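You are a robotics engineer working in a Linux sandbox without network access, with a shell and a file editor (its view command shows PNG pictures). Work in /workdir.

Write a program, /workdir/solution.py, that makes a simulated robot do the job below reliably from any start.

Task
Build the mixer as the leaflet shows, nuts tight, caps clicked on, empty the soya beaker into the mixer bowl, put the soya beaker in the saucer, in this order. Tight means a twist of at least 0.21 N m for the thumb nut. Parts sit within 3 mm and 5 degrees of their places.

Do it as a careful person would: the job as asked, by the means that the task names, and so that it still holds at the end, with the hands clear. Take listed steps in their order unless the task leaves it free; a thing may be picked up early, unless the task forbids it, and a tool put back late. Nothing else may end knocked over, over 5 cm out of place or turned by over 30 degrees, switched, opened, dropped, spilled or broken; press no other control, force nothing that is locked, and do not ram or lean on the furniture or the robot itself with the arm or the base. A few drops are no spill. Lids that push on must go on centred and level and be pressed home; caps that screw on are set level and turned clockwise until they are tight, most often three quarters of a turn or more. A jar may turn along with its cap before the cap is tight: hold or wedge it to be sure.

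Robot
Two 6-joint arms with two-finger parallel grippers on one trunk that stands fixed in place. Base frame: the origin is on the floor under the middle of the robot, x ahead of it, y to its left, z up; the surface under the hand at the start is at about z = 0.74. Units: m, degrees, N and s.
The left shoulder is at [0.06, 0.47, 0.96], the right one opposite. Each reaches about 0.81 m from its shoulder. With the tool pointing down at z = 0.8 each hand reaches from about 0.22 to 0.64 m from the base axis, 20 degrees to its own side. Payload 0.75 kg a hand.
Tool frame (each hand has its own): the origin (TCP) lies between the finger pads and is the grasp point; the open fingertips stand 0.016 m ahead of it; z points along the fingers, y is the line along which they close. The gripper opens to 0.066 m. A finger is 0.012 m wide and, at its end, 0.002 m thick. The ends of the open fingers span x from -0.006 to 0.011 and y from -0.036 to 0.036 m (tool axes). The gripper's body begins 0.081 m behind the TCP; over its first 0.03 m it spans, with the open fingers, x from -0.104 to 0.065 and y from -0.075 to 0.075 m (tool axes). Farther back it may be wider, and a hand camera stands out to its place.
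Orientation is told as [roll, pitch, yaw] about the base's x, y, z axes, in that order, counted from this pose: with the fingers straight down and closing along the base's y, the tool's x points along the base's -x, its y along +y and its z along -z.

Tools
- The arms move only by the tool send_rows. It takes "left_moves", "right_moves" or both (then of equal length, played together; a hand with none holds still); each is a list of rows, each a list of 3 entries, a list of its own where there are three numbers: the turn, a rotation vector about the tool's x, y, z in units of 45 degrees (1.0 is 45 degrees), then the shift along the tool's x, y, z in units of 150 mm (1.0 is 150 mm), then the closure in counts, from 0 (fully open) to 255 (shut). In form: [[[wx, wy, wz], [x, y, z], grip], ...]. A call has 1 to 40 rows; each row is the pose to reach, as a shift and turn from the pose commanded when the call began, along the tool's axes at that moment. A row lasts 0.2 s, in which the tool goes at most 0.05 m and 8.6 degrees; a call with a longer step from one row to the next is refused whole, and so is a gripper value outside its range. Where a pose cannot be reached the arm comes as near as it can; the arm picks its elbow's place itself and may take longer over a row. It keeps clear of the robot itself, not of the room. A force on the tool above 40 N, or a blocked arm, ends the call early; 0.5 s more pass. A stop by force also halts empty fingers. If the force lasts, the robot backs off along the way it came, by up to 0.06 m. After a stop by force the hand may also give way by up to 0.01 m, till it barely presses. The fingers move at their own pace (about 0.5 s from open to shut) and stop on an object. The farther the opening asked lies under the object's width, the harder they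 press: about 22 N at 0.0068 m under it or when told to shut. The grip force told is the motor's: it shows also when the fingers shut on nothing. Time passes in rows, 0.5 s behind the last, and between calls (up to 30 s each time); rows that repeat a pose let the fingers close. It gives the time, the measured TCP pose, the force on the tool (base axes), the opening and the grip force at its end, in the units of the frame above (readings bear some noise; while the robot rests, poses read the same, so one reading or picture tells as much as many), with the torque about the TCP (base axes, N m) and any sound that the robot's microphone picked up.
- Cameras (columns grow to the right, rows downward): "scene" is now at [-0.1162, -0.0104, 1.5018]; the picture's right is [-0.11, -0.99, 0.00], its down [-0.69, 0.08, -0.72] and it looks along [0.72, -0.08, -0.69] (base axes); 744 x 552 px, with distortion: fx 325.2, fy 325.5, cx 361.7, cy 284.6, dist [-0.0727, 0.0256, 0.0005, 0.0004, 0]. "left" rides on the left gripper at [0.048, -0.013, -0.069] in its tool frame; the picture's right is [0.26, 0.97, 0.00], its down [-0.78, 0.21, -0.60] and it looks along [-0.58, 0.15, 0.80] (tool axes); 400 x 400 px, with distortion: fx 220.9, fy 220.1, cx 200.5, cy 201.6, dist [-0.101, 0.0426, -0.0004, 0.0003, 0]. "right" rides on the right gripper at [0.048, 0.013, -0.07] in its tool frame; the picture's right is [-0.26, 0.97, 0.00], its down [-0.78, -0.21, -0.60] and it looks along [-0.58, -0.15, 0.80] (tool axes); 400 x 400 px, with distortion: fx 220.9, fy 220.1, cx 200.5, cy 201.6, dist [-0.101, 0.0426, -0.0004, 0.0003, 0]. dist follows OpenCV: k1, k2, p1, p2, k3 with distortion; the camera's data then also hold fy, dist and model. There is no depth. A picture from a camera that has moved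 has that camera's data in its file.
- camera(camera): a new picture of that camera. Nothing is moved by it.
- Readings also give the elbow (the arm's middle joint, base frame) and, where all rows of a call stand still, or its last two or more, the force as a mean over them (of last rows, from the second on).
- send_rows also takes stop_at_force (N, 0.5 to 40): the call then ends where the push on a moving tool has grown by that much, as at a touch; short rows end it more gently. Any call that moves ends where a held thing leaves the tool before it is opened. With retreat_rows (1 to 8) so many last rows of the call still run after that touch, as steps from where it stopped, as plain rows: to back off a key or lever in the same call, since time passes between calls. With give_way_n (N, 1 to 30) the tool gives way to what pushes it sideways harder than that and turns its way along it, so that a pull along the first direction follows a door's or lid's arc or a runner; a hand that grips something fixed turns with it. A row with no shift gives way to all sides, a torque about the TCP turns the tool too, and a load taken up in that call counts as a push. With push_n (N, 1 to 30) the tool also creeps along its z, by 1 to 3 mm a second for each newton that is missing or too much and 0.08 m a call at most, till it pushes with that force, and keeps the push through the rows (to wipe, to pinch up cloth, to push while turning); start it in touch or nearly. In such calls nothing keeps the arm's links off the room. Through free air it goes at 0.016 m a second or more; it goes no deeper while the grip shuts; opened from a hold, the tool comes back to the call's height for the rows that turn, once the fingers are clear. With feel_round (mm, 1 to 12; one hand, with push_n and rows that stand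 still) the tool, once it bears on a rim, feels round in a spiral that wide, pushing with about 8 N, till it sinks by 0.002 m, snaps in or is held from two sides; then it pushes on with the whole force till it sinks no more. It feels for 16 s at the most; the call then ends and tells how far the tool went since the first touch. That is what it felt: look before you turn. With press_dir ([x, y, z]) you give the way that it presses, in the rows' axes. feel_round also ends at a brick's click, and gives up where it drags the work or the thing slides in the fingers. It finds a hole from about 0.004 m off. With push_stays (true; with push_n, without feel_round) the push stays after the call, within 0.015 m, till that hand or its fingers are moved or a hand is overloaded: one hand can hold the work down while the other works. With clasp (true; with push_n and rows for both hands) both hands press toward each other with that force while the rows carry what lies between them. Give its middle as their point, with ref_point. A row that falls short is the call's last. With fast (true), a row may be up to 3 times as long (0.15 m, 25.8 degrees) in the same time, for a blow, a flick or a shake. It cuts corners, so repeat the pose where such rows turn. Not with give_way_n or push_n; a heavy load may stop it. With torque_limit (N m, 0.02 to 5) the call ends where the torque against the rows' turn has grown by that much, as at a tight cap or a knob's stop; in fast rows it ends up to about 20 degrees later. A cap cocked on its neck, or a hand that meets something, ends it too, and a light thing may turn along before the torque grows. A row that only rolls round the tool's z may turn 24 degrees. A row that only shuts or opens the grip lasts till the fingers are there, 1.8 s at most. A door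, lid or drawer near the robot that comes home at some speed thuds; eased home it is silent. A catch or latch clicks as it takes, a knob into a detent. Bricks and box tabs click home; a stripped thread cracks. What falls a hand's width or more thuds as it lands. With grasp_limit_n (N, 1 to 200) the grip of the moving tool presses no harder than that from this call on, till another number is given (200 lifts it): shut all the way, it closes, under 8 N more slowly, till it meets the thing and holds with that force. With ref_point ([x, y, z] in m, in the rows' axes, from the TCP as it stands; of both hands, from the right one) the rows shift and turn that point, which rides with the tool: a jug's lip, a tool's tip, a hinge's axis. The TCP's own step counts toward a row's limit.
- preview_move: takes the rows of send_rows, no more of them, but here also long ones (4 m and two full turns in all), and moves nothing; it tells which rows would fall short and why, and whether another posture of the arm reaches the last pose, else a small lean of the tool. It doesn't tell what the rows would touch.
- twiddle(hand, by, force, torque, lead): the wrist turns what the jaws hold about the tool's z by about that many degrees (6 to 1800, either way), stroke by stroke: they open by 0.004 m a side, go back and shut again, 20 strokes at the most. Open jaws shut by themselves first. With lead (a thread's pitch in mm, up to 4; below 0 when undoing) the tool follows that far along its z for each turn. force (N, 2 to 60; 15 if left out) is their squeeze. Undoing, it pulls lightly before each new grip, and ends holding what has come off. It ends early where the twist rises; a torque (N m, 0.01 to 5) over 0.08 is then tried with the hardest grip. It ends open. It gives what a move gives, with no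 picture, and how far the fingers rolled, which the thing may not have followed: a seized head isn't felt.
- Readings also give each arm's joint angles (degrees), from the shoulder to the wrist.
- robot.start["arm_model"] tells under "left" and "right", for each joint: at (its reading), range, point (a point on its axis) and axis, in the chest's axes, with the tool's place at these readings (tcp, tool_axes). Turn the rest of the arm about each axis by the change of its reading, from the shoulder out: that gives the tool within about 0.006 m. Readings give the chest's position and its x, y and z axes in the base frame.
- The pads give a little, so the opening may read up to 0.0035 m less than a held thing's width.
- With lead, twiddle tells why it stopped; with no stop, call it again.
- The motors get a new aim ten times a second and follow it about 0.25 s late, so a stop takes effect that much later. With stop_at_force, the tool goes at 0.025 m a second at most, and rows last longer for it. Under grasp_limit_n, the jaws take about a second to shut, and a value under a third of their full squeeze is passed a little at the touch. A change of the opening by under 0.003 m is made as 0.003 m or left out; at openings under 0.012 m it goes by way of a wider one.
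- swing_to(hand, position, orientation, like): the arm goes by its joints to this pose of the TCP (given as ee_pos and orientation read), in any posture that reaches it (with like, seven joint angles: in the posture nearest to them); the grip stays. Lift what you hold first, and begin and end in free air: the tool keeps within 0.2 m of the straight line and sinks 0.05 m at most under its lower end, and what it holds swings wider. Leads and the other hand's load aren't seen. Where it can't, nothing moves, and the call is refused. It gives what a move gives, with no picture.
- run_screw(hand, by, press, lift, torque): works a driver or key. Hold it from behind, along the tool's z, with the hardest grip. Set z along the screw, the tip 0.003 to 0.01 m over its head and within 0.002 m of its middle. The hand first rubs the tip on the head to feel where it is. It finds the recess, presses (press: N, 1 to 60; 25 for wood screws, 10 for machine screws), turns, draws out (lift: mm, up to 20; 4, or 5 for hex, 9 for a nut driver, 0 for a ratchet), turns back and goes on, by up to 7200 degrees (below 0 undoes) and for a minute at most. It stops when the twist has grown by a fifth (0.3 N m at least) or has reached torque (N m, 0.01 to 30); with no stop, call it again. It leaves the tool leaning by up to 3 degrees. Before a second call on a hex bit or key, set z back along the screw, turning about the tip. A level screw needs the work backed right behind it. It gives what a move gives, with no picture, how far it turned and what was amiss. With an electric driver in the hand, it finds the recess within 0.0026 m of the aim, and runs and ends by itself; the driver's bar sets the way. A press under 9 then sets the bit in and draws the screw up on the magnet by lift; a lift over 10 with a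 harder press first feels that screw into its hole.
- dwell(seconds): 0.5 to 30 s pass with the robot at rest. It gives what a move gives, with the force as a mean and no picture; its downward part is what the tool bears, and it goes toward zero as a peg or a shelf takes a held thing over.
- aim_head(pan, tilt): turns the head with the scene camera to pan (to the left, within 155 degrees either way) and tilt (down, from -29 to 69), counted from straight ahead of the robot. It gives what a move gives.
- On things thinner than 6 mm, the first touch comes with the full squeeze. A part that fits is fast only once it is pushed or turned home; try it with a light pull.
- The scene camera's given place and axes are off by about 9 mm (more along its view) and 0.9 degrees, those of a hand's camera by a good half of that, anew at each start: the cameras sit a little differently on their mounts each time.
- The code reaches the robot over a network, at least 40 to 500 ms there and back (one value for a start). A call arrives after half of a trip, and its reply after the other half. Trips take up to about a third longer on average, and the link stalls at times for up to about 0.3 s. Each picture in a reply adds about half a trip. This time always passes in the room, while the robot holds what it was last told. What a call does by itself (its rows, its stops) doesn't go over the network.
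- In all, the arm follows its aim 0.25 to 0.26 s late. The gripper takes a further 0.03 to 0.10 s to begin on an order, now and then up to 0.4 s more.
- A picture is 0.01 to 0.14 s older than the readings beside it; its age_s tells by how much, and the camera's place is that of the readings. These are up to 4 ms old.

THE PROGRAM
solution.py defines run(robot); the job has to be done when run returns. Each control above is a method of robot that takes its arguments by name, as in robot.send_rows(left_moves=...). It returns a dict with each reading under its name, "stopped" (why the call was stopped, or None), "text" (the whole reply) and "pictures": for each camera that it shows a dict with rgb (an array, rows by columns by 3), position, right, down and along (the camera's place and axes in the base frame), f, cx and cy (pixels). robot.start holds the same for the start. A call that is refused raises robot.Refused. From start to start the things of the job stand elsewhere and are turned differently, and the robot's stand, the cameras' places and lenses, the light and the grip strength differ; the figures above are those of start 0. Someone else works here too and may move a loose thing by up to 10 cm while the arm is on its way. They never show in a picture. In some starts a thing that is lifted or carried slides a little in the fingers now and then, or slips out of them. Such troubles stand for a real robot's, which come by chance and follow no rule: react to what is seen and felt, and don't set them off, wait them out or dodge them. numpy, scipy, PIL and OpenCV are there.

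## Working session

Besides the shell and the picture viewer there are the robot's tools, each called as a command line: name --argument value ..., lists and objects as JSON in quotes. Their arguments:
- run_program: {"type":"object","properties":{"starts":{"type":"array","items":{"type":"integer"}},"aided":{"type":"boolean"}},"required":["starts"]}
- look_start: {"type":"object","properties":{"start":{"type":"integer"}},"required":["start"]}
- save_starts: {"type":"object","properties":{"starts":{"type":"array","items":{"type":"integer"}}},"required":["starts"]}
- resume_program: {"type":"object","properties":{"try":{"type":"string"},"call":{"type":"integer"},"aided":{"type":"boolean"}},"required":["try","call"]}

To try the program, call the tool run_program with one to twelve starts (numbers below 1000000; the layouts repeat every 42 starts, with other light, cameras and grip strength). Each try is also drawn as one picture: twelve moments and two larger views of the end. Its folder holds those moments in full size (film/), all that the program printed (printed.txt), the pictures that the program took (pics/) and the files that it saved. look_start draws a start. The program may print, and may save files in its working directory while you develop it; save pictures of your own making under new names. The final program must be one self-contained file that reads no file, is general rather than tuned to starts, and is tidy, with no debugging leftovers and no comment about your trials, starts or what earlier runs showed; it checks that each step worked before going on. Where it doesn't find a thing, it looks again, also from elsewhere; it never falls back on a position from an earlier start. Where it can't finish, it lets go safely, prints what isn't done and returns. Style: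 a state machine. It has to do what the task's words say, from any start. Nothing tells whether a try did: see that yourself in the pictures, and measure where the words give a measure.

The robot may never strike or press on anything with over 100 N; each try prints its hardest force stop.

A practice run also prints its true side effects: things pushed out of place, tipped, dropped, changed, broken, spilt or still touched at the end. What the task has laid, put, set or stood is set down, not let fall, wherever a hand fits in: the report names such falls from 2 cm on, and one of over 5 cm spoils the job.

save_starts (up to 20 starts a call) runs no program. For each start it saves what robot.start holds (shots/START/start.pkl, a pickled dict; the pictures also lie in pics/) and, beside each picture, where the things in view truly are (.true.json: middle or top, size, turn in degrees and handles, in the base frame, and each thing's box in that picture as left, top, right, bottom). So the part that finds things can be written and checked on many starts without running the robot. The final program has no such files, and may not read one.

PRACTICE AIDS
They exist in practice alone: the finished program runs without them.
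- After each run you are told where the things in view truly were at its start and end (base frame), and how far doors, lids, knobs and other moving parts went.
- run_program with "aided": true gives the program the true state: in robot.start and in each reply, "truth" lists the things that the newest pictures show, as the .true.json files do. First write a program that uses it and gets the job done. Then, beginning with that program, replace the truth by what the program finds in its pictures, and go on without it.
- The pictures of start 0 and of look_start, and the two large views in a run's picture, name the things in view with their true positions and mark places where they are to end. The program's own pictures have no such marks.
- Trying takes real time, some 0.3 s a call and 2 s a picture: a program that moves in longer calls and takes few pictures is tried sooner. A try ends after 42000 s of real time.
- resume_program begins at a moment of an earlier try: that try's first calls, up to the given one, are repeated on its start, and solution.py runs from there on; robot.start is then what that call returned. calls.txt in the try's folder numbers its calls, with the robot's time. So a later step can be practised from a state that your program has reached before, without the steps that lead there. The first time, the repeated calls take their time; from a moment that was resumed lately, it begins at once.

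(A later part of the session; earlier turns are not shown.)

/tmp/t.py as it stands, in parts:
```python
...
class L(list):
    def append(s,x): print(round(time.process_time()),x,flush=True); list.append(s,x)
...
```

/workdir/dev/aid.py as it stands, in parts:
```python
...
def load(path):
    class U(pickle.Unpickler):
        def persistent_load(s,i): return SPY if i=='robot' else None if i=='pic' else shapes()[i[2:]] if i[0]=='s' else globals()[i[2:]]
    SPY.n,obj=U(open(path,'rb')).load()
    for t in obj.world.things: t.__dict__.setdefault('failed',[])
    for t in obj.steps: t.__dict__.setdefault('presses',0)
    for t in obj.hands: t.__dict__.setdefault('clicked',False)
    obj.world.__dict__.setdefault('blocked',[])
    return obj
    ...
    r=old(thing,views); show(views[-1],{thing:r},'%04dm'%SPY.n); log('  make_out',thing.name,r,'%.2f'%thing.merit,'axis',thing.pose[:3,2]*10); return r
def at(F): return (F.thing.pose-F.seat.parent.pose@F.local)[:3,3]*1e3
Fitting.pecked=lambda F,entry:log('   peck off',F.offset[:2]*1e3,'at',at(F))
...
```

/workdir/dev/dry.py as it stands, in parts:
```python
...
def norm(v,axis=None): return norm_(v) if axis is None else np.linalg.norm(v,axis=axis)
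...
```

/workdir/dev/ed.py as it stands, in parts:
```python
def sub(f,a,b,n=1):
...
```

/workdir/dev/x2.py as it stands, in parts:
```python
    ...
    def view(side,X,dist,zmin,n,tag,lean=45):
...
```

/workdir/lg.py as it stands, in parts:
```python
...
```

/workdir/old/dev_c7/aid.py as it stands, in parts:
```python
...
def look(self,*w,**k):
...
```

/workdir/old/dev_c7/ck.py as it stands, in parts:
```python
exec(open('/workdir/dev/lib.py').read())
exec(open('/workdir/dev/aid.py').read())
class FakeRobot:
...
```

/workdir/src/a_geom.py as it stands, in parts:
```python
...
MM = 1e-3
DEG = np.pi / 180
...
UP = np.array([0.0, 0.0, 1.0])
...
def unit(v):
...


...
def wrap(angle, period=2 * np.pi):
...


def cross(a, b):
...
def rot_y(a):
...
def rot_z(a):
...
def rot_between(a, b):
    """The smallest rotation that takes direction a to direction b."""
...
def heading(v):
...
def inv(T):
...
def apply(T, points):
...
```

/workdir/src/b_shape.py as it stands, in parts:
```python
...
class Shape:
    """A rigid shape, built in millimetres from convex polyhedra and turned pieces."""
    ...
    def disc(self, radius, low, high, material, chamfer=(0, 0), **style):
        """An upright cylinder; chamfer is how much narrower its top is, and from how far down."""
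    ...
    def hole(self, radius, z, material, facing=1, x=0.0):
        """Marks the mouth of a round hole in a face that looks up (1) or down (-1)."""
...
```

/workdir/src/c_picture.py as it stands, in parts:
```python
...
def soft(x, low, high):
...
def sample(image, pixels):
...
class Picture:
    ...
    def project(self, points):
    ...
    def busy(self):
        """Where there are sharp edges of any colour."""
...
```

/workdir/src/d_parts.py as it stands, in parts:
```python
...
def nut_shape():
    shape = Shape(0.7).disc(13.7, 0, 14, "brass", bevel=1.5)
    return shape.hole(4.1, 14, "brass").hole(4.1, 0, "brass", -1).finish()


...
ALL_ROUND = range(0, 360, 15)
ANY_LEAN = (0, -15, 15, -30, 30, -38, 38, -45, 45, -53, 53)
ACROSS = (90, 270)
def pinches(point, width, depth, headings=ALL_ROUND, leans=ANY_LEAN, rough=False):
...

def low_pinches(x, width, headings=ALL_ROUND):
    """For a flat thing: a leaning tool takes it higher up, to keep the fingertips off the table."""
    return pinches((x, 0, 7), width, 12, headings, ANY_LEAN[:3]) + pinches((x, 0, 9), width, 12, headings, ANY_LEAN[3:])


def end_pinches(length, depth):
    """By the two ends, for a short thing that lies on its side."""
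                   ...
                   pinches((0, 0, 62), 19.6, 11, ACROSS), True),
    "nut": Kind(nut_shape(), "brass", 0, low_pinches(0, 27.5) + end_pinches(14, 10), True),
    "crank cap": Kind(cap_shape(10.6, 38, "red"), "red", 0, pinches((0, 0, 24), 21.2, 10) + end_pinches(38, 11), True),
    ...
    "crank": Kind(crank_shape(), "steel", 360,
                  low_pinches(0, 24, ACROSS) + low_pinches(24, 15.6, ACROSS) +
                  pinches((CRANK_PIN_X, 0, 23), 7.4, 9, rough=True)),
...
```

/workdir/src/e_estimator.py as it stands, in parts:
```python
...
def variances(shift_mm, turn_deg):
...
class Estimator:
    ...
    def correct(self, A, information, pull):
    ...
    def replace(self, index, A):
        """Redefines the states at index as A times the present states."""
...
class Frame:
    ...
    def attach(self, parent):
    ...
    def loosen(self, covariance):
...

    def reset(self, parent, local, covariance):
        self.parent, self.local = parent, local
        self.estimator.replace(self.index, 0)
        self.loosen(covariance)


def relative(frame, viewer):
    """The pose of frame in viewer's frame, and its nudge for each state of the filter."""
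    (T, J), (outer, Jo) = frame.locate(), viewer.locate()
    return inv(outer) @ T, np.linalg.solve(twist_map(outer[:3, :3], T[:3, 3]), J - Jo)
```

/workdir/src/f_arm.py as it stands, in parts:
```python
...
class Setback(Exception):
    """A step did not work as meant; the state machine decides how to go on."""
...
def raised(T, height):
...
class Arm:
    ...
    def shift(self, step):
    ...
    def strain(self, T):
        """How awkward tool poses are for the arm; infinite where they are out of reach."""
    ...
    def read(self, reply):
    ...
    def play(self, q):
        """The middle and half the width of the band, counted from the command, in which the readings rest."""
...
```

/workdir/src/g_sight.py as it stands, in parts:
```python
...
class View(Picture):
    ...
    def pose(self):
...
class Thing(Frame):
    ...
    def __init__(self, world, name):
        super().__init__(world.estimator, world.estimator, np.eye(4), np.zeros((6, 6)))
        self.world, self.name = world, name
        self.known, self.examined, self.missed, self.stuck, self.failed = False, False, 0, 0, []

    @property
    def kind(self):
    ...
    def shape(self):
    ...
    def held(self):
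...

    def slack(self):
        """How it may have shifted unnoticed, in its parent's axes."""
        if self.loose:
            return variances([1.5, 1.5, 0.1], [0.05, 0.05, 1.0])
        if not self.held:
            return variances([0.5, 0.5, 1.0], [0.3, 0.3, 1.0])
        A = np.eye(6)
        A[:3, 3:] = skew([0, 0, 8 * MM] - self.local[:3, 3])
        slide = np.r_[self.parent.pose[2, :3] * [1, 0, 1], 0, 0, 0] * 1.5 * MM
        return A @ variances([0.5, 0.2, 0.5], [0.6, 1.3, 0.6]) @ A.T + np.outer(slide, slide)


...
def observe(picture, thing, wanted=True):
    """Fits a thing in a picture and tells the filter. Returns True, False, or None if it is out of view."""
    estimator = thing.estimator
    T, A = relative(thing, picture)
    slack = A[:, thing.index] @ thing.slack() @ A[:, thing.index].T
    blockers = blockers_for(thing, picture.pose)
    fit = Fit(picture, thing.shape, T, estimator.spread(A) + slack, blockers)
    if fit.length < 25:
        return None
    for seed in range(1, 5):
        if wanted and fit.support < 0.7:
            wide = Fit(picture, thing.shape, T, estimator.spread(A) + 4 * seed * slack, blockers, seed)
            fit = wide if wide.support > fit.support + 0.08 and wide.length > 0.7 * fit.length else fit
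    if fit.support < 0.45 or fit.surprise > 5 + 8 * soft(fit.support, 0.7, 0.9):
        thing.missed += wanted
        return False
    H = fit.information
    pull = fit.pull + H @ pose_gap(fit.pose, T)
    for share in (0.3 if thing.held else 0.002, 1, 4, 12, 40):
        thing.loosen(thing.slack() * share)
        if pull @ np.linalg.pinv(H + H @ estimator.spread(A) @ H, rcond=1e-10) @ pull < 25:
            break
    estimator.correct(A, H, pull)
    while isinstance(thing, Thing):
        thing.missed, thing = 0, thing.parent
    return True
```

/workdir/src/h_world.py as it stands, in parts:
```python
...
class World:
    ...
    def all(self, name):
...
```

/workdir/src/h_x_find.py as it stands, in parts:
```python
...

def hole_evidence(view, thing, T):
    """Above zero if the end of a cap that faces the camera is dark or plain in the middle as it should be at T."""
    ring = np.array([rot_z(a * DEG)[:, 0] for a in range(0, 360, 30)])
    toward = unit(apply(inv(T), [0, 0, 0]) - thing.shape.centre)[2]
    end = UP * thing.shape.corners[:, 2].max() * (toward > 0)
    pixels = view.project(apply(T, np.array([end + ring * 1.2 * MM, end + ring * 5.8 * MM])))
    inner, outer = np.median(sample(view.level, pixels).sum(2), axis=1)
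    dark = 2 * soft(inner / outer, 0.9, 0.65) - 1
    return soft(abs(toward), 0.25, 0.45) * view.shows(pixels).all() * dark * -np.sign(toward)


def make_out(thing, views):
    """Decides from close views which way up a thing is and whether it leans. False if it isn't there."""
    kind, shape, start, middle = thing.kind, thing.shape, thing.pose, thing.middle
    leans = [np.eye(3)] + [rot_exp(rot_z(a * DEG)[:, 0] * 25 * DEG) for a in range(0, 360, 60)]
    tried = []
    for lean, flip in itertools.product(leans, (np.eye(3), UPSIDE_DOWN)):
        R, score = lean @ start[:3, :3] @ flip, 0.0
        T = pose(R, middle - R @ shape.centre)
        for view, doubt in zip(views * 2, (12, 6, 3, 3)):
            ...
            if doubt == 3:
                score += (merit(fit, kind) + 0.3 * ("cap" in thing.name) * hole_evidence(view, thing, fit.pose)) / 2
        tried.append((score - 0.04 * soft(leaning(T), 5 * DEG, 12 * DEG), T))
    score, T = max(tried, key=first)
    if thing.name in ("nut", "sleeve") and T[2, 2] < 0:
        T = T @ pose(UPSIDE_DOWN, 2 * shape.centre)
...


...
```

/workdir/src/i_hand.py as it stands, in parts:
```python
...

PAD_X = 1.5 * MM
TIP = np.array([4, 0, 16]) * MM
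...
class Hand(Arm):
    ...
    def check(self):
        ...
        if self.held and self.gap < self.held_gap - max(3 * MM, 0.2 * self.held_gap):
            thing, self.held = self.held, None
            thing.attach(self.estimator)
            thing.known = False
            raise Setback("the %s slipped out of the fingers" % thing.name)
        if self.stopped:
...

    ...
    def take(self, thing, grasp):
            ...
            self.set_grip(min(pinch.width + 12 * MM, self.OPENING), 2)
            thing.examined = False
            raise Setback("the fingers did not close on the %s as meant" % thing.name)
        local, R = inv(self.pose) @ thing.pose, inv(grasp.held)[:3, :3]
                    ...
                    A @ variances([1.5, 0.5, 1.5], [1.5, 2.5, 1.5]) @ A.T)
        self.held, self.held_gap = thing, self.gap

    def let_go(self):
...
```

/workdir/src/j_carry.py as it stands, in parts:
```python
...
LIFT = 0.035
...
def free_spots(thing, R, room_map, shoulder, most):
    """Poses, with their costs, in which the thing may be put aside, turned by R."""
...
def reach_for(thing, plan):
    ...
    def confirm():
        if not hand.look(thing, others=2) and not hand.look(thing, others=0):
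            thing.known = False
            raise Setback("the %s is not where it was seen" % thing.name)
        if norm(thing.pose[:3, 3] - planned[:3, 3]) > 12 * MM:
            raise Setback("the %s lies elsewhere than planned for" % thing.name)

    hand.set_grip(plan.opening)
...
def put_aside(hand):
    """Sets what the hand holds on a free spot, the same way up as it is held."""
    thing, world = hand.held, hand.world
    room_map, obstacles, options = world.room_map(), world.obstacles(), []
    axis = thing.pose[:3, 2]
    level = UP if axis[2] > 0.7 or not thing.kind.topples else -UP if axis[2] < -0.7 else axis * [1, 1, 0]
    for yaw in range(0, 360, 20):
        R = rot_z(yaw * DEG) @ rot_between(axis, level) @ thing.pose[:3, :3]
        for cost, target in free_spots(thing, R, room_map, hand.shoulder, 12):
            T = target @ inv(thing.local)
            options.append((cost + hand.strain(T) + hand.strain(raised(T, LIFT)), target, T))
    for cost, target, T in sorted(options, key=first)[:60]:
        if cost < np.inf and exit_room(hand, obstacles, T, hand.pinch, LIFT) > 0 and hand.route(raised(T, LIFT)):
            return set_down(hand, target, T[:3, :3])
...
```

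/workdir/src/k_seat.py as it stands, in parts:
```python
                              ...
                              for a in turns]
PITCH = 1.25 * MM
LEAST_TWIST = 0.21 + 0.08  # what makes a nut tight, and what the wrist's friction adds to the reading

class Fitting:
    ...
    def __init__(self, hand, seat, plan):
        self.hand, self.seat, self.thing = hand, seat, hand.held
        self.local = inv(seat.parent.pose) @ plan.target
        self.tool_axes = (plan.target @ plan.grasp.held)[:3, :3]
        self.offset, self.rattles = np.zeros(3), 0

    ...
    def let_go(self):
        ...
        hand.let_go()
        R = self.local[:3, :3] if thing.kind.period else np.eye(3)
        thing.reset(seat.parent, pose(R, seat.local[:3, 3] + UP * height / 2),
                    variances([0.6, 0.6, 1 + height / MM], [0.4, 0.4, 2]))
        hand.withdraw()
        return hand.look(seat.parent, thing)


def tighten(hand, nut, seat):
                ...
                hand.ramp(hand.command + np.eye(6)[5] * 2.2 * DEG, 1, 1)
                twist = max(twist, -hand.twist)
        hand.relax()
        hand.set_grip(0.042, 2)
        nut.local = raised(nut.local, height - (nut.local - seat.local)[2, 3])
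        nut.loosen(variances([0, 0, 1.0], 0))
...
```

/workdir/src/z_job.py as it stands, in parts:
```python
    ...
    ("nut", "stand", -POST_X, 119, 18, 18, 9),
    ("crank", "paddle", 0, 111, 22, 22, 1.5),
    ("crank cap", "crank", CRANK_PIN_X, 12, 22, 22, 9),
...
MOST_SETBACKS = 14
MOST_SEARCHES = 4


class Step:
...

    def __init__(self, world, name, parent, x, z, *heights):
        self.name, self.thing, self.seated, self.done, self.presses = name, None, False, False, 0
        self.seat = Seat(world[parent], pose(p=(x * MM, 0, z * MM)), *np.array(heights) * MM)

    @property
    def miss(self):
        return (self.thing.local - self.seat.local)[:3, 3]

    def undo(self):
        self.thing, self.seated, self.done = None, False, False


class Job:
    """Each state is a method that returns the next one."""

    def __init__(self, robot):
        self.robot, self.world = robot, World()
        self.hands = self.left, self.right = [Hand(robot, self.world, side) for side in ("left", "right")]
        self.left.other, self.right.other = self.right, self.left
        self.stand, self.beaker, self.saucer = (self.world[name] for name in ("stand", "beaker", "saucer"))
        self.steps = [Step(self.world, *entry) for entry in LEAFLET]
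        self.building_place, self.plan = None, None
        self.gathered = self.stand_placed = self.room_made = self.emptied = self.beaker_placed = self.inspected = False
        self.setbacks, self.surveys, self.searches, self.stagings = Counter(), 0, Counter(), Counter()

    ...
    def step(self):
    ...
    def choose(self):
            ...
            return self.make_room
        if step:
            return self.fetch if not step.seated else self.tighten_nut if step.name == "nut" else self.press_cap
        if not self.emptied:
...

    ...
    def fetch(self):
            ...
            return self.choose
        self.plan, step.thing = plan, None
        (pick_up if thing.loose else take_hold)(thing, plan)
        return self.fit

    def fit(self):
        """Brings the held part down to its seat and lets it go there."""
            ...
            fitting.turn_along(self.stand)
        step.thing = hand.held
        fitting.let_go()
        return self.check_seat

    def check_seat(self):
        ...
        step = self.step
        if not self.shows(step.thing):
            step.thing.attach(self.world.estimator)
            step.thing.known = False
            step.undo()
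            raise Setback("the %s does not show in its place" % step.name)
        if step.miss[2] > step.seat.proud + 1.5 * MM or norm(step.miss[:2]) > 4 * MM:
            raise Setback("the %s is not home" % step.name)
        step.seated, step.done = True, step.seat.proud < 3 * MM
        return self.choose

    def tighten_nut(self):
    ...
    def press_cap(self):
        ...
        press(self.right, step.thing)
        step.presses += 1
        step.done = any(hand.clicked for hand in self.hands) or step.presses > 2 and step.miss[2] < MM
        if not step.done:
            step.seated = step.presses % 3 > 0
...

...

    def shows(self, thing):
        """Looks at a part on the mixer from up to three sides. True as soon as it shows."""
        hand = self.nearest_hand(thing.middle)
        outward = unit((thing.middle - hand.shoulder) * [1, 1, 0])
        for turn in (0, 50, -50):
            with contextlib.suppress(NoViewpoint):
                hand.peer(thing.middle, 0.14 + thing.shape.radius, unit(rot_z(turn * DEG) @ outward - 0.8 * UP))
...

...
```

```bash
cd /workdir && cat dev/ed.py && python - <<'E'
exec(open('dev/ed.py').read())
# nut
sub('d_parts','''    shape = Shape(0.7).disc(13.7, 0, 14, "brass", bevel=1.5)
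''','''    shape = Shape(0.7).disc(13.7, 3.5, 14, "brass", bevel=1.0).disc(7.7, 0, 4, "brass", bevel=0.5, creases=(1,))
''')
sub('d_parts','''def low_pinches(x, width, headings=ALL_ROUND):
    """For a flat thing: a leaning tool takes it higher up, to keep the fingertips off the table."""
    return pinches((x, 0, 7), width, 12, headings, ANY_LEAN[:3]) + pinches((x, 0, 9), width, 12, headings, ANY_LEAN[3:])
''','''def low_pinches(x, z, width, headings=ALL_ROUND):
    """For a flat thing: a leaning tool takes it higher up, to keep the fingertips off the table."""
    return pinches((x, 0, z), width, z + 5, headings, ANY_LEAN[:3]) + pinches((x, 0, 9), width, 12, headings, ANY_LEAN[3:])
'''.replace('z + 5','19 - z'))
sub('d_parts','low_pinches(0, 27.5) + end_pinches(14, 10)','low_pinches(0, 9, 27.5)')
sub('d_parts','low_pinches(0, 24, ACROSS) + low_pinches(24, 15.6, ACROSS)','low_pinches(0, 7, 24, ACROSS) + low_pinches(24, 7, 15.6, ACROSS)')
sub('i_hand','PAD_X = 1.5 * MM','PAD_X = 3 * MM')
sub('h_x_find','''def hole_evidence(view, thing, T):
    """Above zero if the end of a cap that faces the camera is dark or plain in the middle as it should be at T."""
    ring = np.array([rot_z(a * DEG)[:, 0] for a in range(0, 360, 30)])
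    toward = unit(apply(inv(T), [0, 0, 0]) - thing.shape.centre)[2]
    end = UP * thing.shape.corners[:, 2].max() * (toward > 0)
    pixels = view.project(apply(T, np.array([end + ring * 1.2 * MM, end + ring * 5.8 * MM])))
    inner, outer = np.median(sample(view.level, pixels).sum(2), axis=1)
    dark = 2 * soft(inner / outer, 0.9, 0.65) - 1
    return soft(abs(toward), 0.25, 0.45) * view.shows(pixels).all() * dark * -np.sign(toward)
''','''def end_evidence(view, thing, T):
    """Above zero if the end that faces the camera looks as it should at T. The tops of caps and nuts
    are plain; underneath, a cap has a dark hole and a nut the edges of a collar."""
    radii = {"nut": (7, 8, 9), "crank cap": (1.2, 5.8), "shaft cap": (1.2, 5.8)}.get(thing.name)
    if not radii:
        return 0.0
    rings = np.multiply.outer(radii, [rot_z(a * DEG)[:, 0] * MM for a in range(0, 360, 30)])
    toward = unit(apply(inv(T), [0, 0, 0]) - thing.shape.centre)[2]
    pixels = view.project(apply(T, rings + UP * thing.shape.corners[:, 2].max() * (toward > 0)))
    if thing.name == "nut":
        underside = soft(sample(view.busy.astype(np.float32), pixels).mean(), 0.2, 0.4)
    else:
        underside = soft(np.divide(*np.median(sample(view.level, pixels).sum(2), axis=1)), 0.9, 0.65)
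    return soft(abs(toward), 0.25, 0.45) * view.shows(pixels).all() * (1 - 2 * underside) * np.sign(toward)
''')
sub('h_x_find','0.3 * ("cap" in thing.name) * hole_evidence(view, thing, fit.pose)','0.3 * end_evidence(view, thing, fit.pose)')
sub('h_x_find','if thing.name in ("nut", "sleeve") and T[2, 2] < 0:','if thing.name == "sleeve" and T[2, 2] < 0:')
# play of mounted parts
sub('g_sight','''        self.known, self.examined, self.missed, self.stuck, self.failed = False, False, 0, 0, []
''','''        self.known, self.examined, self.missed, self.stuck, self.failed = False, False, 0, 0, []
        self.home, self.play = None, None
''')
sub('g_sight','''    def slack(self):
''','''    def reset(self, parent, local, covariance):
        super().reset(parent, local, covariance)
        self.home = None

    def lose(self):
        """It has to be found anew, somewhere on the table."""
        self.attach(self.estimator)
        self.known, self.examined, self.home = False, False, None

    def confine(self):
        """Keeps a part that sits in the mixer within the play of its seat, whatever a picture made of it."""
        if self.home is not None:
            off = np.r_[self.local[:3, 3] - self.home, cross(UP, self.local[:3, 2])]
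            self.shift(np.clip(off, -self.play, self.play) - off)

    def slack(self):
''')
sub('g_sight','''    estimator.correct(A, H, pull)
    while''','''    estimator.correct(A, H, pull)
    for other in thing.world.things:
        other.confine()
    while''')
sub('i_hand','''            thing, self.held = self.held, None
            thing.attach(self.estimator)
            thing.known = False
''','''            thing, self.held = self.held, None
            thing.lose()
''')
sub('i_hand','''            thing.examined = False
            raise Setback("the fingers did not close''','''            thing.known = not thing.loose
            raise Setback("the fingers did not close''')
sub('i_hand','''        self.held, self.held_gap = thing, self.gap
''','''        self.held, self.held_gap, self.taken_at = thing, self.gap, thing.pose
''')
sub('j_carry','''        if not hand.look(thing, others=2) and not hand.look(thing, others=0):
            thing.known = False
            raise Setback("the %s is not where it was seen" % thing.name)
        if norm(thing.pose[:3, 3] - planned[:3, 3]) > 12 * MM:
            raise Setback("the %s lies elsewhere than planned for" % thing.name)
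''','''        seen = hand.look(thing, others=2) or hand.look(thing, others=0)
        if not seen or norm(thing.pose[:3, 3] - planned[:3, 3]) > 12 * MM:
            thing.known = not thing.loose
            raise Setback("the %s is not where it was seen" % thing.name)
''')
sub('j_carry','''    """Sets what the hand holds on a free spot, the same way up as it is held."""
    thing, world = hand.held, hand.world
    room_map, obstacles, options = world.room_map(), world.obstacles(), []
    axis = thing.pose[:3, 2]
    level = UP if axis[2] > 0.7 or not thing.kind.topples else -UP if axis[2] < -0.7 else axis * [1, 1, 0]
    for yaw in range(0, 360, 20):
        R = rot_z(yaw * DEG) @ rot_between(axis, level) @ thing.pose[:3, :3]
        for cost, target in free_spots(thing, R, room_map, hand.shoulder, 12):
            T = target @ inv(thing.local)
            options.append((cost + hand.strain(T) + hand.strain(raised(T, LIFT)), target, T))
    for cost, target, T in sorted(options, key=first)[:60]:
''','''    """Sets what the hand holds on a free spot: upright if that can be done, else the way up that it was taken."""
    thing, world = hand.held, hand.world
    room_map, obstacles, options = world.room_map(), world.obstacles(), []
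    axis = hand.taken_at[:3, 2]
    level = UP if axis[2] > 0.7 or not thing.kind.topples else -UP if axis[2] < -0.7 else axis * [1, 1, 0]
    for yaw, rest in itertools.product(range(0, 360, 20), {tuple(UP), tuple(level)}):
        R = rot_z(yaw * DEG) @ rot_between(axis, np.array(rest)) @ hand.taken_at[:3, :3]
        for cost, target in free_spots(thing, R, room_map, hand.shoulder, 12):
            T = target @ inv(thing.local)
            options.append((cost + hand.strain(T) + hand.strain(raised(T, LIFT)) - R[2, 2], target, T))
    for cost, target, T in sorted(options, key=first):
''')
# fitting along the seat's axis
sub('k_seat','''    @property
    def height(self):
        return (self.thing.pose - self.seat.parent.pose @ self.local)[2, 3]

    @property
    def engaged(self):
        """Whether the part is already on its pin or in its hole."""
        off = (self.thing.pose - self.seat.parent.pose @ self.local)[:3, 3]
        return norm(off[:2]) < 4 * MM and off[2] < self.seat.entry - 3 * MM

    def goal(self, height):
        """The tool's pose that holds the part upright at a height over its seat."""
        seated = self.seat.parent.pose @ self.local
        R = seated[:3, :3] if self.thing.kind.period else self.tool_axes @ self.thing.local[:3, :3]
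        return pose(rot_between(R[:, 2], UP) @ R, seated[:3, 3] + self.offset + UP * height) @ inv(self.thing.local)
''','''    @property
    def place(self):
        """Where the part is, counted from its seat."""
        return (inv(self.seat.parent.pose @ self.local) @ self.thing.pose)[:3, 3]

    @property
    def height(self):
        return self.place[2]

    @property
    def engaged(self):
        """Whether the part is already on its pin or in its hole."""
        return norm(self.place[:2]) < 4 * MM and self.height < self.seat.entry - 3 * MM

    def goal(self, height):
        """The tool's pose that holds the part in line with its seat, at a height over it."""
        seated = self.seat.parent.pose @ self.local
        R = seated[:3, :3] if self.thing.kind.period else self.tool_axes @ self.thing.local[:3, :3]
        return pose(rot_between(R[:, 2], seated[:3, 2]) @ R, apply(seated, UP * height) + self.offset) @ inv(self.thing.local)
''')
sub('k_seat','''        R = self.local[:3, :3] if thing.kind.period else np.eye(3)
        thing.reset(seat.parent, pose(R, seat.local[:3, 3] + UP * height / 2),
                    variances([0.6, 0.6, 1 + height / MM], [0.4, 0.4, 2]))
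''','''        R = self.local[:3, :3] if thing.kind.period else np.eye(3)
        local, doubt = pose(R, seat.local[:3, 3] + UP * height / 2), 0.4
        if thing.name == "crank":
            local, doubt = local @ CRANK_DROOP, 2
        thing.reset(seat.parent, local, variances([0.6, 0.6, 1 + height / MM], [doubt, doubt, 2]))
''')
sub('k_seat','''PITCH = 1.25 * MM
''','''CRANK_DROOP = pose(rot_y(7.5 * DEG), UP * 1.6 * MM)  # its end sinks to the bridge till the shaft cap is on
PITCH = 1.25 * MM
''')
sub('k_seat','''                twist = max(twist, -hand.twist)
''','''                twist = max(twist, -hand.twist)
                if hand.stopped:
                    break
''')
# job
sub('z_job','''    ("crank", "paddle", 0, 111, 22, 22, 1.5),''','''    ("crank", "paddle", 0, 111, 22, 22, 3.5),''')
sub('z_job','''        self.name, self.thing, self.seated, self.done, self.presses = name, None, False, False, 0
''','''        self.name, self.presses = name, 0
''')
sub('z_job','''*np.array(heights) * MM)

''','''*np.array(heights) * MM)
        self.undo()

''')
sub('z_job','''    def undo(self):
        self.thing, self.seated, self.done = None, False, False
''','''    def undo(self):
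        self.thing, self.checks, self.seated, self.done = None, 0, False, False

    def confirm(self, shift, tilt):
        """The part sits in its seat, with so many millimetres and degrees of play."""
        self.thing.home = self.seat.local[:3, 3]
        self.thing.play = np.array([shift * MM, shift * MM, np.inf, tilt * DEG, tilt * DEG, np.inf])
        self.seated, self.done = True, self.seat.proud < 5 * MM

    def guide_by(self, other):
        """From now on the part is kept in line by that of another step."""
        drop = (self.thing.pose - other.thing.pose)[2, 3]
        self.thing.attach(other.thing)
        self.seat = self.seat._replace(parent=other.thing, local=pose(p=UP * drop))
        self.confirm(0.4, 0.2)
''')
sub('z_job','''        if step:
            return self.fetch if not''','''        if step and step.checks:
            return self.check_seat
        if step:
            return self.fetch if not''')
sub('z_job','''        self.plan, step.thing = plan, None
        (pick_up if thing.loose else take_hold)(thing, plan)
''','''        self.plan, step.checks = plan, CHECKS * (not thing.loose)
        (pick_up if thing.loose else take_hold)(thing, plan)
        step.undo()
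''')
sub('z_job','''        step.thing = hand.held
''','''        step.thing, step.checks = hand.held, CHECKS
''')
sub('z_job','''        if not self.shows(step.thing):
            step.thing.attach(self.world.estimator)
            step.thing.known = False
            step.undo()
            raise Setback("the %s does not show in its place" % step.name)
        if step.miss[2] > step.seat.proud + 1.5 * MM or norm(step.miss[:2]) > 4 * MM:
            raise Setback("the %s is not home" % step.name)
        step.seated, step.done = True, step.seat.proud < 3 * MM
        return self.choose
''','''        step.checks -= 1
        if not self.shows(step.thing, 25 * (CHECKS - 1 - step.checks)):
            if not step.checks:
                step.thing.lose()
                step.undo()
            raise Setback("the %s does not show in its place" % step.name)
        step.checks = 0
        if step.miss[2] > step.seat.proud + 1.5 * MM or norm(step.miss[:2]) > 4 * MM:
            raise Setback("the %s is not home" % step.name)
        step.confirm(2 if step.name == "bowl" else 1.2, 10 if step.name == "crank" else 1.2)
        if step.name == "bush":
            next(other for other in self.steps if other.name == "paddle").guide_by(step)
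        return self.choose
''')
sub('z_job','''        step.presses += 1
''','''        step.presses += 1
        self.world["crank"].loosen(variances([0, 0, 1], [4, 4, 0]))
''')
sub('z_job','''    def shows(self, thing):
''','''    def shows(self, thing, side=0):
''')
sub('z_job','''        for turn in (0, 50, -50):
''','''        for turn in (side, side + 50, side - 50):
''')
sub('z_job','''MOST_SEARCHES = 4
''','''MOST_SEARCHES = 4
CHECKS = 3
''')
s=open('dev/aid.py').read()
s=s.replace('''    for t in obj.steps: t.__dict__.setdefault('presses',0)
''','''    for t in obj.world.things: t.__dict__.setdefault('home',None)
    for t in obj.steps:
        t.__dict__.setdefault('presses',0)
        if 'checks' not in t.__dict__:
            t.checks=0
            if t.name=='crank': t.seat=t.seat._replace(proud=3.5*MM)
            if t.seated:
                d=t.done; t.confirm(2 if t.name=='bowl' else 1.2,10 if t.name=='crank' else 1.2); t.done=d
                if t.name=='bush': obj.steps[1].guide_by(t)
''').replace("def at(F): return (F.thing.pose-F.seat.parent.pose@F.local)[:3,3]*1e3","def at(F): return F.place*1e3")
open('dev/aid.py','w').write(s)
E
cat dry.sh dryall.sh; ls dev; python lg.py 054_start85 345 382 full | cut -c1-100
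```

```text
def sub(f,a,b,n=1):
    f='/workdir/'+(f if '/' in f else [x for x in __import__('glob').glob('src/'+f+'*')][0])
    s=open(f).read(); assert a in s,(f,a); assert n!=1 or s.count(a)==1,(f,a,s.count(a)); open(f,'w').write(s.replace(a,b))
#!/bin/bash
# dry.sh starts... : two at a time
cd /workdir; a=(); b=(); i=0; for s in "$@"; do if ((i++%2)); then b+=($s); else a+=($s); fi; done
(timeout ${T:-570} python dev/dry.py ${a[@]} > /tmp/d0.txt 2>&1 & timeout ${T:-570} python dev/dry.py ${b[@]} > /tmp/d1.txt 2>&1; wait); cat /tmp/d0.txt /tmp/d1.txt | cut -c1-${W:-330}
#!/bin/bash
# dryall.sh starts... -> /tmp/dry/N.txt
mkdir -p /tmp/dry; cd /workdir; printf '%s\n' "$@" | xargs -P2 -I{} sh -c 'V=1 timeout 400 python dev/dry.py {} > /tmp/dry/{}.txt 2>&1'
for s in "$@"; do tail -1 /tmp/dry/$s.txt | cut -c1-${W:-300}; done
aid.py
base0.py
build.py
bundle.py
carm.py
ck.py
dry.py
e1.py
e2.py
e3.py
e4.py
e5.py
e6.py
e7.py
ed.py
fits.py
jarm.py
kin.py
lay.py
leaflets.json
lib.py
models.py
replay.py
s1.py
views.pkl
why.py
x.py
x1.py
x2.py
x3.py
x4.py
x5.py
x6.py
x_guard.py
y.py
347 peck off [-2.8 -2.] at [-2.7 -2. 123.5]
352 peck off [2.8 -2.] at [1.7 -3.1 124.2]
359 peck off [1.1 3.2] at [1.8 5.1 123.6]
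363 peck off [-3.4 0.] at [-3.8 -0.6 123.3]
367 peck off [1.1 -3.2] at [1.3 -3.5 123.6]
371 peck off [2.8 2.] at [3.1 1.7 123.6]
376 peck off [-2.8 2.] at [-2.6 2.8 123.5]
380 peck off [-1.1 -3.2] at [-0.5 -3.7 123.5]
382 SETBACK the sleeve does not find its way in fit
382 == recover (fit the sleeve) t 742
```

```bash
cd /workdir && python - <<'E'
exec(open('dev/ed.py').read())
sub('d_parts','low_pinches(0, 9, 27.5)','low_pinches(0, 9, 27.5) + end_pinches(14, 10)')
E
python lg.py 054_start85 230 347 full | cut -c1-130;  python tr.py 054_start85 250 345 sleeve stand; python tr.py 054_start85 404 425 sleeve stand
```

```text
234 let go at [-0. -0.7 -0.3] seen True [0.7 0.1 -0.5]
234 == check_seat (fit the sleeve) t 481
238 == fetch (fit the sleeve) t 487
238 pick sleeve right cost 0.0 lean 0 w 20 [315. -237.6 795.5] -> [503.4 -162.8 754.4]
249 gap 17.8 in hand [1.3 1.5 -0.7] turn [-1.4 0.2 0.]
249 == fit (fit the sleeve) t 506
257 peck off [0. 0.] at [0.7 -0.2 122.5]
264 peck off [0. 0.] at [-0.8 -0.2 123.]
268 peck off [1.4 0.] at [2.1 0.1 122.7]
273 peck off [-1.4 0.] at [-1.7 -0.5 123.2]
277 peck off [0.7 1.2] at [0.2 2. 123.1]
281 peck off [-0.7 -1.2] at [0.4 -1.1 122.9]
284 peck off [-0.7 1.2] at [-0.8 3.4 123.]
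290 peck off [0.7 -1.2] at [1.1 -1.3 123.2]
293 peck off [0. 0.] at [0.8 -0.2 123.3]
298 peck off [2.2 1.2] at [2.4 1.4 122.9]
304 peck off [-2.4 0.6] at [-0.6 2.4 123.]
308 peck off [1.3 -2.2] at [0.5 -2.1 123.4]
311 peck off [0.6 2.4] at [0.6 1.7 123.3]
317 peck off [-2.2 -1.2] at [-2.7 -2.1 123.3]
323 peck off [2.4 -0.6] at [1.3 -1.1 123.9]
327 peck off [-1.3 2.2] at [-0.9 1.8 123.5]
331 peck off [-0.6 -2.4] at [-0.5 -2.5 123.2]
338 peck off [3.4 0.] at [4.3 -0.1 123.5]
342 peck off [-1.1 3.2] at [-0.5 3.4 123.4]
347 peck off [-2.8 -2.] at [-2.7 -2. 123.5]
251 | sleeve* [82.5 -49.8 131.4] tilt[0.0 0.2] yaw-3 T[82.0 -51.0 134.0] t0 y-99 | stand [0.0 0.0 0.0] tilt[-0.1 -0.0] yaw147 T[0.0 0.0 0.0] t0 y-34 BPBBSS
253 | sleeve* [105.2 -64.9 137.6] tilt[-0.1 -0.4] yaw-3 T[104.0 -67.0 140.0] t1 y-100 | stand [0.0 0.0 0.0] tilt[-0.0 -0.0] yaw147 T[0.0 0.0 0.0] t0 y-34 BBBSS
255 | sleeve* [107.4 -65.0 120.1] tilt[-0.2 -0.0] yaw-3 T[107.0 -67.0 122.0] t0 y-100 | stand [0.0 0.0 0.0] tilt[-0.0 -0.1] yaw147 T[0.0 0.0 0.0] t0 y-34 BBBSS
259 | sleeve* [106.0 -63.1 117.5] tilt[-0.3 -0.1] yaw-3 T[105.0 -65.0 120.0] t0 y-99 | stand [0.0 0.0 0.0] tilt[-0.0 -0.1] yaw147 T[0.0 0.0 0.0] t0 y-34 BBBSS
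270 | sleeve* [108.1 -63.8 118.6] tilt[-1.2 -0.6] yaw-3 T[107.0 -65.0 120.0] t1 y-100 | stand [0.0 0.0 0.0] tilt[-0.0 -0.1] yaw147 T[0.0 0.0 0.0] t0 y-34 BBBSS
279 | sleeve* [106.5 -62.4 118.4] tilt[0.1 -0.5] yaw-3 T[105.0 -64.0 120.0] t1 y-100 | stand [0.0 0.0 0.0] tilt[-0.0 -0.1] yaw147 T[0.0 0.0 0.0] t0 y-34 BBBSS
286 | sleeve* [104.9 -59.4 120.6] tilt[-0.4 -0.5] yaw-3 T[104.0 -61.0 122.0] t1 y-100 | stand [0.0 0.0 0.0] tilt[-0.0 -0.1] yaw147 T[0.0 0.0 0.0] t0 y-34 BBBSS
295 | sleeve* [106.7 -63.5 117.8] tilt[-0.2 -0.1] yaw-3 T[106.0 -65.0 119.0] t0 y-100 | stand [0.0 0.0 0.0] tilt[-0.0 -0.1] yaw147 T[0.0 0.0 0.0] t0 y-34 BBBSS
306 | sleeve* [105.9 -61.3 118.0] tilt[-0.2 -0.4] yaw-3 T[105.0 -62.0 120.0] t1 y-100 | stand [0.0 0.0 0.0] tilt[-0.0 -0.1] yaw147 T[0.0 0.0 0.0] t0 y-34 BBBSS
313 | sleeve* [105.9 -62.4 120.8] tilt[-0.4 -0.5] yaw-3 T[105.0 -63.0 122.0] t1 y-100 | stand [0.0 0.0 0.0] tilt[-0.0 -0.1] yaw147 T[0.0 0.0 0.0] t0 y-34 BBBSS
325 | sleeve* [107.2 -64.6 119.2] tilt[-0.7 -0.2] yaw-3 T[106.0 -66.0 121.0] t1 y-101 | stand [0.0 0.0 0.0] tilt[-0.0 -0.1] yaw147 T[0.0 0.0 0.0] t0 y-34 BBBSS
333 | sleeve* [105.2 -66.2 119.7] tilt[-0.1 0.3] yaw-3 T[104.0 -67.0 121.0] t0 y-101 | stand [0.0 0.0 0.0] tilt[-0.0 -0.1] yaw147 T[0.0 0.0 0.0] t0 y-34 BBBSS
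344 | sleeve* [106.0 -59.8 118.0] tilt[-0.3 -0.1] yaw-3 T[105.0 -61.0 119.0] t0 y-101 | stand [0.0 0.0 0.0] tilt[-0.0 -0.1] yaw147 T[0.0 0.0 0.0] t0 y-34 BBBSS
404 | sleeve* [46.9 -219.7 10.1] tilt[-0.1 -0.1] yaw137 T[44.0 -218.0 11.0] t0 y39 | stand [0.0 0.0 0.0] tilt[0.0 -0.1] yaw147 T[0.0 0.0 0.0] t0 y-34 S
406 | sleeve* [113.5 -91.1 134.9] tilt[0.4 -0.1] yaw146 T[113.0 -92.0 136.0] t0 y48 | stand [0.0 0.0 0.0] tilt[0.0 -0.1] yaw146 T[0.0 0.0 0.0] t0 y-34 BBNSS
408 | sleeve* [103.3 -68.5 133.0] tilt[0.3 0.1] yaw147 T[103.0 -69.0 134.0] t0 y49 | stand [0.0 0.0 0.0] tilt[0.0 -0.1] yaw146 T[0.0 0.0 0.0] t0 y-34 BPBSS
410 | sleeve* [102.2 -69.0 121.6] tilt[-0.1 -0.3] yaw147 T[102.0 -70.0 123.0] t0 y49 | stand [0.0 0.0 0.0] tilt[0.0 -0.1] yaw146 T[0.0 0.0 0.0] t0 y-34 PBBSS
```

```bash
cd /workdir && python - <<'E'
exec(open('dev/ed.py').read())
sub('k_seat','''        self.local = inv(seat.parent.pose) @ plan.target
''','''        turn = heading((inv(seat.parent.pose) @ plan.target)[:, 0])
        self.local = seat.local @ pose(rot_z(turn - wrap(turn, 90 * DEG)))
''')
E
grep -n "def wrap" -A3 src/a_geom.py; cat dev/x.py | head -20; F=2 ./dryall.sh 0 5 12 4; ls runs/054_start88/ck runs/054_start89/ck runs/054_start94/ck | tr '\n' ' '; python lg.py 054_start94 890 1300 | cut -c1-130
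```

```text
36:def wrap(angle, period=2 * np.pi):
37-    return (angle + period / 2) % period - period / 2
38-
39-
RESUME='/workdir/runs/051_start76/ck/0739.pkl'
def UNTIL(job,state): return state.__name__=='fetch' or sum(job.setbacks.values())>0
_send=Arm.send
def send(h,c,**o):
    r=_send(h,c,**o)
    if o.get('torque_limit')==.15 and h.stopped:
        log('   text',r['text'][:600].replace('\n',' | '))
        for lim,step in ((.25,1.5),(.3,1.5),(.3,3),(.35,1.5),(.4,1.5),(.45,1.5)):
            h.relax(); h.set_grip(.042,2); h.send([h.command-np.eye(6)[5]*a*DEG for a in(10,20)]); h.set_grip(0,2); g=h.gap; q=h.q[5]; s=h.command.copy(); n=int(40/step)
            r2=h.robot.send_rows(right_moves=[[[0,0,step*(k+1)/45],[0,0,0],255] for k in range(min(n,40))],torque_limit=lim); h.read(r2); h.command=h.q.copy() if r2['stopped'] else s+np.eye(6)[5]*n*step*DEG
            log('   test',lim,step,'gap %.1f -> %.1f turned %.1f twist %.2f'%(g*1e3,h.gap*1e3,(h.q[5]-q)/DEG,h.twist),r2['stopped'])
        raise Setback('end of test')
    return r
Arm.send=send
0 OK t82 rows 5159 [ 457 -118  -49] pulls 4 moves 3 ['beaker:l5.3>(392,325)']
5 FAIL13 t34 rows 489 [551 -82  61] pulls 0 moves 0  walk_stand/stage_any: the nut can't be moved
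12 OK t34 rows 4586 [ 409 -134  132] pulls 1 moves 3 ['beaker:l4.6>(324,282)']
4 FAIL3 t50 rows 3730 [ 426 -132  135] pulls 2 moves 2  fetch/clear_round: the shaft cap can't be taken
runs/054_start88/ck: 0039.pkl 0053.pkl 0060.pkl 0082.pkl 0109.pkl 0133.pkl 0158.pkl 0191.pkl 0232.pkl 0297.pkl 0342.pkl 0348.pkl 0362.pkl 0376.pkl 0383.pkl 0390.pkl 0449.pkl 0491.pkl 0507.pkl 0514.pkl 0549.pkl 0635.pkl 0745.pkl 0825.pkl 0982.pkl 1026.pkl 1053.pkl 1086.pkl 1139.pkl  runs/054_start89/ck: 0039.pkl 0059.pkl 0084.pkl 0114.pkl 0133.pkl 0167.pkl 0187.pkl 0219.pkl 0250.pkl 0295.pkl 0345.pkl 0392.pkl 0435.pkl 0524.pkl 0632.pkl 0650.pkl 0657.pkl 0681.pkl 0708.pkl 0715.pkl 0738.pkl 0759.pkl 0780.pkl  runs/054_start94/ck: 0039.pkl 0063.pkl 0088.pkl 0111.pkl 0136.pkl 0162.pkl 0182.pkl 0202.pkl 0235.pkl 0287.pkl 0331.pkl 0374.pkl 0423.pkl 0464.pkl 0582.pkl 0667.pkl 0770.pkl 0909.pkl 0947.pkl 898 !! row 2 (right hand): the held thing left the tool; the commanded pose is now the
909 == fetch (fit the crank) t 2116
909 pick crank right cost 0.2 lean 0 w 24 [331.8 -206.7 757.1] -> [441.9 -132.7 870.1]
920 gap 23.2 in hand [-1.4 -0.1 0.9] turn [1.2 -0.4 -0.7]
920 == fit (fit the crank) t 2140
931  1 pecks, last  off [0. 0.] at [-1.1 -0.9 15.4]
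936  1 rattle, last  12.0 [-2. -0.3 5.6]
943 let go at [-1.6 -1.3 0.5] seen True [-0.3 0.8 0.3]
943 == check_seat (fit the crank) t 2191
947 == fetch (fit the crank cap) t 2199
951 make_out crank cap True 1.13 axis [-5.6 -8.3 -0.]
951 pick crank cap right cost 2.1 lean 15 w 21 [622.9 -484.8 750.5] -> [397. -78.4 875.]
962 gap 21.0 in hand [1.2 0.2 -0.7] turn [0. 0.8 0.2]
962 == fit (fit the crank cap) t 2233
972  11 pecks, last  off [-2.4 0.6] at [-2.4 1.2 20.8]
1022 look sleeve:False 0.43
1024  2 pecks, last  off [0.6 2.4] at [1.1 2.6 21.5]
1031 look sleeve:False 0.42
1033  6 pecks, last  off [-1.1 3.2] at [-0.7 3.7 21.9]
1059 look sleeve:False 0.44
1061  2 pecks, last  off [2.8 -2.] at [3.8 -1.2 22.4]
1066 look sleeve:False 0.43
1069  4 pecks, last  off [2.8 2.] at [4.7 3.2 22.5]
1085 look sleeve:False 0.40
1087  2 pecks, last  off [-1.1 -3.2] at [-0.2 -3.1 22.7]
1093 SETBACK the crank cap does not find its way in fit
1093 == recover (fit the crank cap) t 2517
1096 SETBACK there is no free spot for the crank cap recover/unload/put_aside
1096 == recover (fit the crank cap) t 2521
1099 SETBACK there is no free spot for the crank cap recover/unload/put_aside
1099 == recover (fit the crank cap) t 2526
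1102 SETBACK there is no free spot for the crank cap recover/unload/put_aside
1102 == recover (fit the crank cap) t 2530
1105 SETBACK there is no free spot for the crank cap recover/unload/put_aside
1105 == recover (fit the crank cap) t 2535
1108 SETBACK there is no free spot for the crank cap recover/unload/put_aside
1108 == give_up (fit the crank cap) t 2539
1112 stand [441. -132.7 129.4] t 2554 setbacks 6
```

```bash
cd /workdir; grep -n "PAD_X =" src/i_hand.py; grep -n "turn - wrap" src/k_seat.py; cat dev/why.py; cat dev/lay.py | head -60; tail -12 /tmp/dry/4.txt | cut -c1-200
```

```text
5:PAD_X = 3 * MM
24:        self.local = seat.local @ pose(rot_z(turn - wrap(turn, 90 * DEG)))
"""why.py start thing : which grasps are reachable / free"""
exec(open('/workdir/dev/ck.py').read())
def why(job,thing,show=6):
    W=job.world; around=W.obstacles(thing); every=W.obstacles(thing); every.add(thing.shape,thing.pose)
    print(thing.name,(thing.middle*1e3).round(),'z',thing.pose[:3,2].round(2),'x',thing.pose[:3,0].round(2),'near:',[(o.name,round(1e3*thing.shape.distance(apply(inv(thing.pose)@o.pose,o.shape.cloud),.2))) for o in W.standing(thing) if thing.shape.distance(apply(inv(thing.pose)@o.pose,o.shape.cloud),.2)<.1],'wall %.0f'%(1e3*(thing.middle[1]-W.wall)))
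    ways=list(grasps(thing.kind,thing.pose,True))
    for h in job.hands:
        rows=[]
        for w in ways:
            T=thing.pose@w.entry; q=h.readings_for(T); over=np.maximum(h.LOWEST+2.5*DEG-q,q-h.HIGHEST+2.5*DEG)/DEG
            if over.max()<12:
                op=min(.066,w.pinch.width+.008); c=h.clearance(around,T,op,False)
                sh=hand_shape(round(op/MM)); cs={o.name:sh.distance(apply(inv(T)@o.pose,o.shape.cloud),.03) for o in W.standing(thing)}; cs['table']=apply(T,sh.corners)[:,2].min()-TABLE_Z; cs['wall']=apply(T,sh.corners)[:,1].min()-W.wall
                k=min(cs,key=cs.get); k=k if cs[k]<c+1e-4 else 'trunk/forearm'
                rows.append((max(0,over.max())+max(0,1-c*1e3)*.5,'lean%d w%.0f p%s q%s over%.0f(j%d) clear%.1f(%s) acc=%s'%(w.lean,w.pinch.width*1e3,(w.pinch.point*1e3).round(),(q/DEG).round().astype(int),over.max(),over.argmax()+1,c*1e3,k,h.access(T,w.pinch,around,every) if over.max()<0 and c>0 else '-')))
        print(h.side,len(ways),len(rows))
        for r in sorted(rows,key=first)[:show]: print('   ',r[1])
if __name__=='__main__':
    for a in sys.argv[1:]:
        s,n=a.split(':'); job=loadck(None,int(s)); print('==',s)
        for t in job.world.all(n.replace('_',' ')):
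            if t.loose: why(job,t,4)
import json,glob,numpy as np
NAMES={'mixer stand':'stand','mixer bowl':'bowl','mixer paddle':'paddle','mixer bridge':'bridge','long sleeve':'sleeve','shaft bush':'bush','mixer crank':'crank','thumb nut':'nut','shaft cap':'shaft cap','crank cap':'crank cap','soya beaker':'beaker','saucer':'saucer','peg board':'board'}
def layout(s):
    out=[]
    for f in sorted(glob.glob(f'/workdir/shots/{s}/**/*.true.json',recursive=True)):
        d=json.load(open(f)); d=d if isinstance(d,list) else [v for v in d.values() if isinstance(v,list)][0]
        for t in d:
            if 'centre' in t and not any(o['name']==t['name'] and o['centre']==t['centre'] for o in out): out.append(t)
    return out
if __name__=='__main__':
    for s in range(42):
        L=layout(s); g=lambda n:[t for t in L if t['name']==n][0] if any(t['name']==n for t in L) else dict(centre=[0,0],yaw=0)
        f=lambda n,y=1:'%3d,%4d'%tuple(np.array(g(n)['centre'][:2])*1e3)+(',%4d'%g(n)['yaw'] if y else '')
        print('%2d'%s,len(L),'S',f('mixer stand'),'Br',f('mixer bridge'),'Bk',f('soya beaker',0),'Sa',f('saucer',0),'Bo',f('mixer bowl',0),'P',f('mixer paddle',0),'Bd',f('peg board'))
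    drag_bridge_r70 bridge:r1.3>(440,-384) nut:r0.2>(428,-552) nut:r0.4>(572,-480) pullr-24 pullr-24 bowl:l0.2 paddle:r0.0 sleeve:r0.0 sleeve:r0.0 bridge:r0.1 bush:r0.4 nut:r0.2 nut:r0.1 crank:r0.1 cr
4 FAIL3 t50 rows 3730 [ 426 -132  135] pulls 2 moves 2  fetch/clear_round: the shaft cap can't be taken
```

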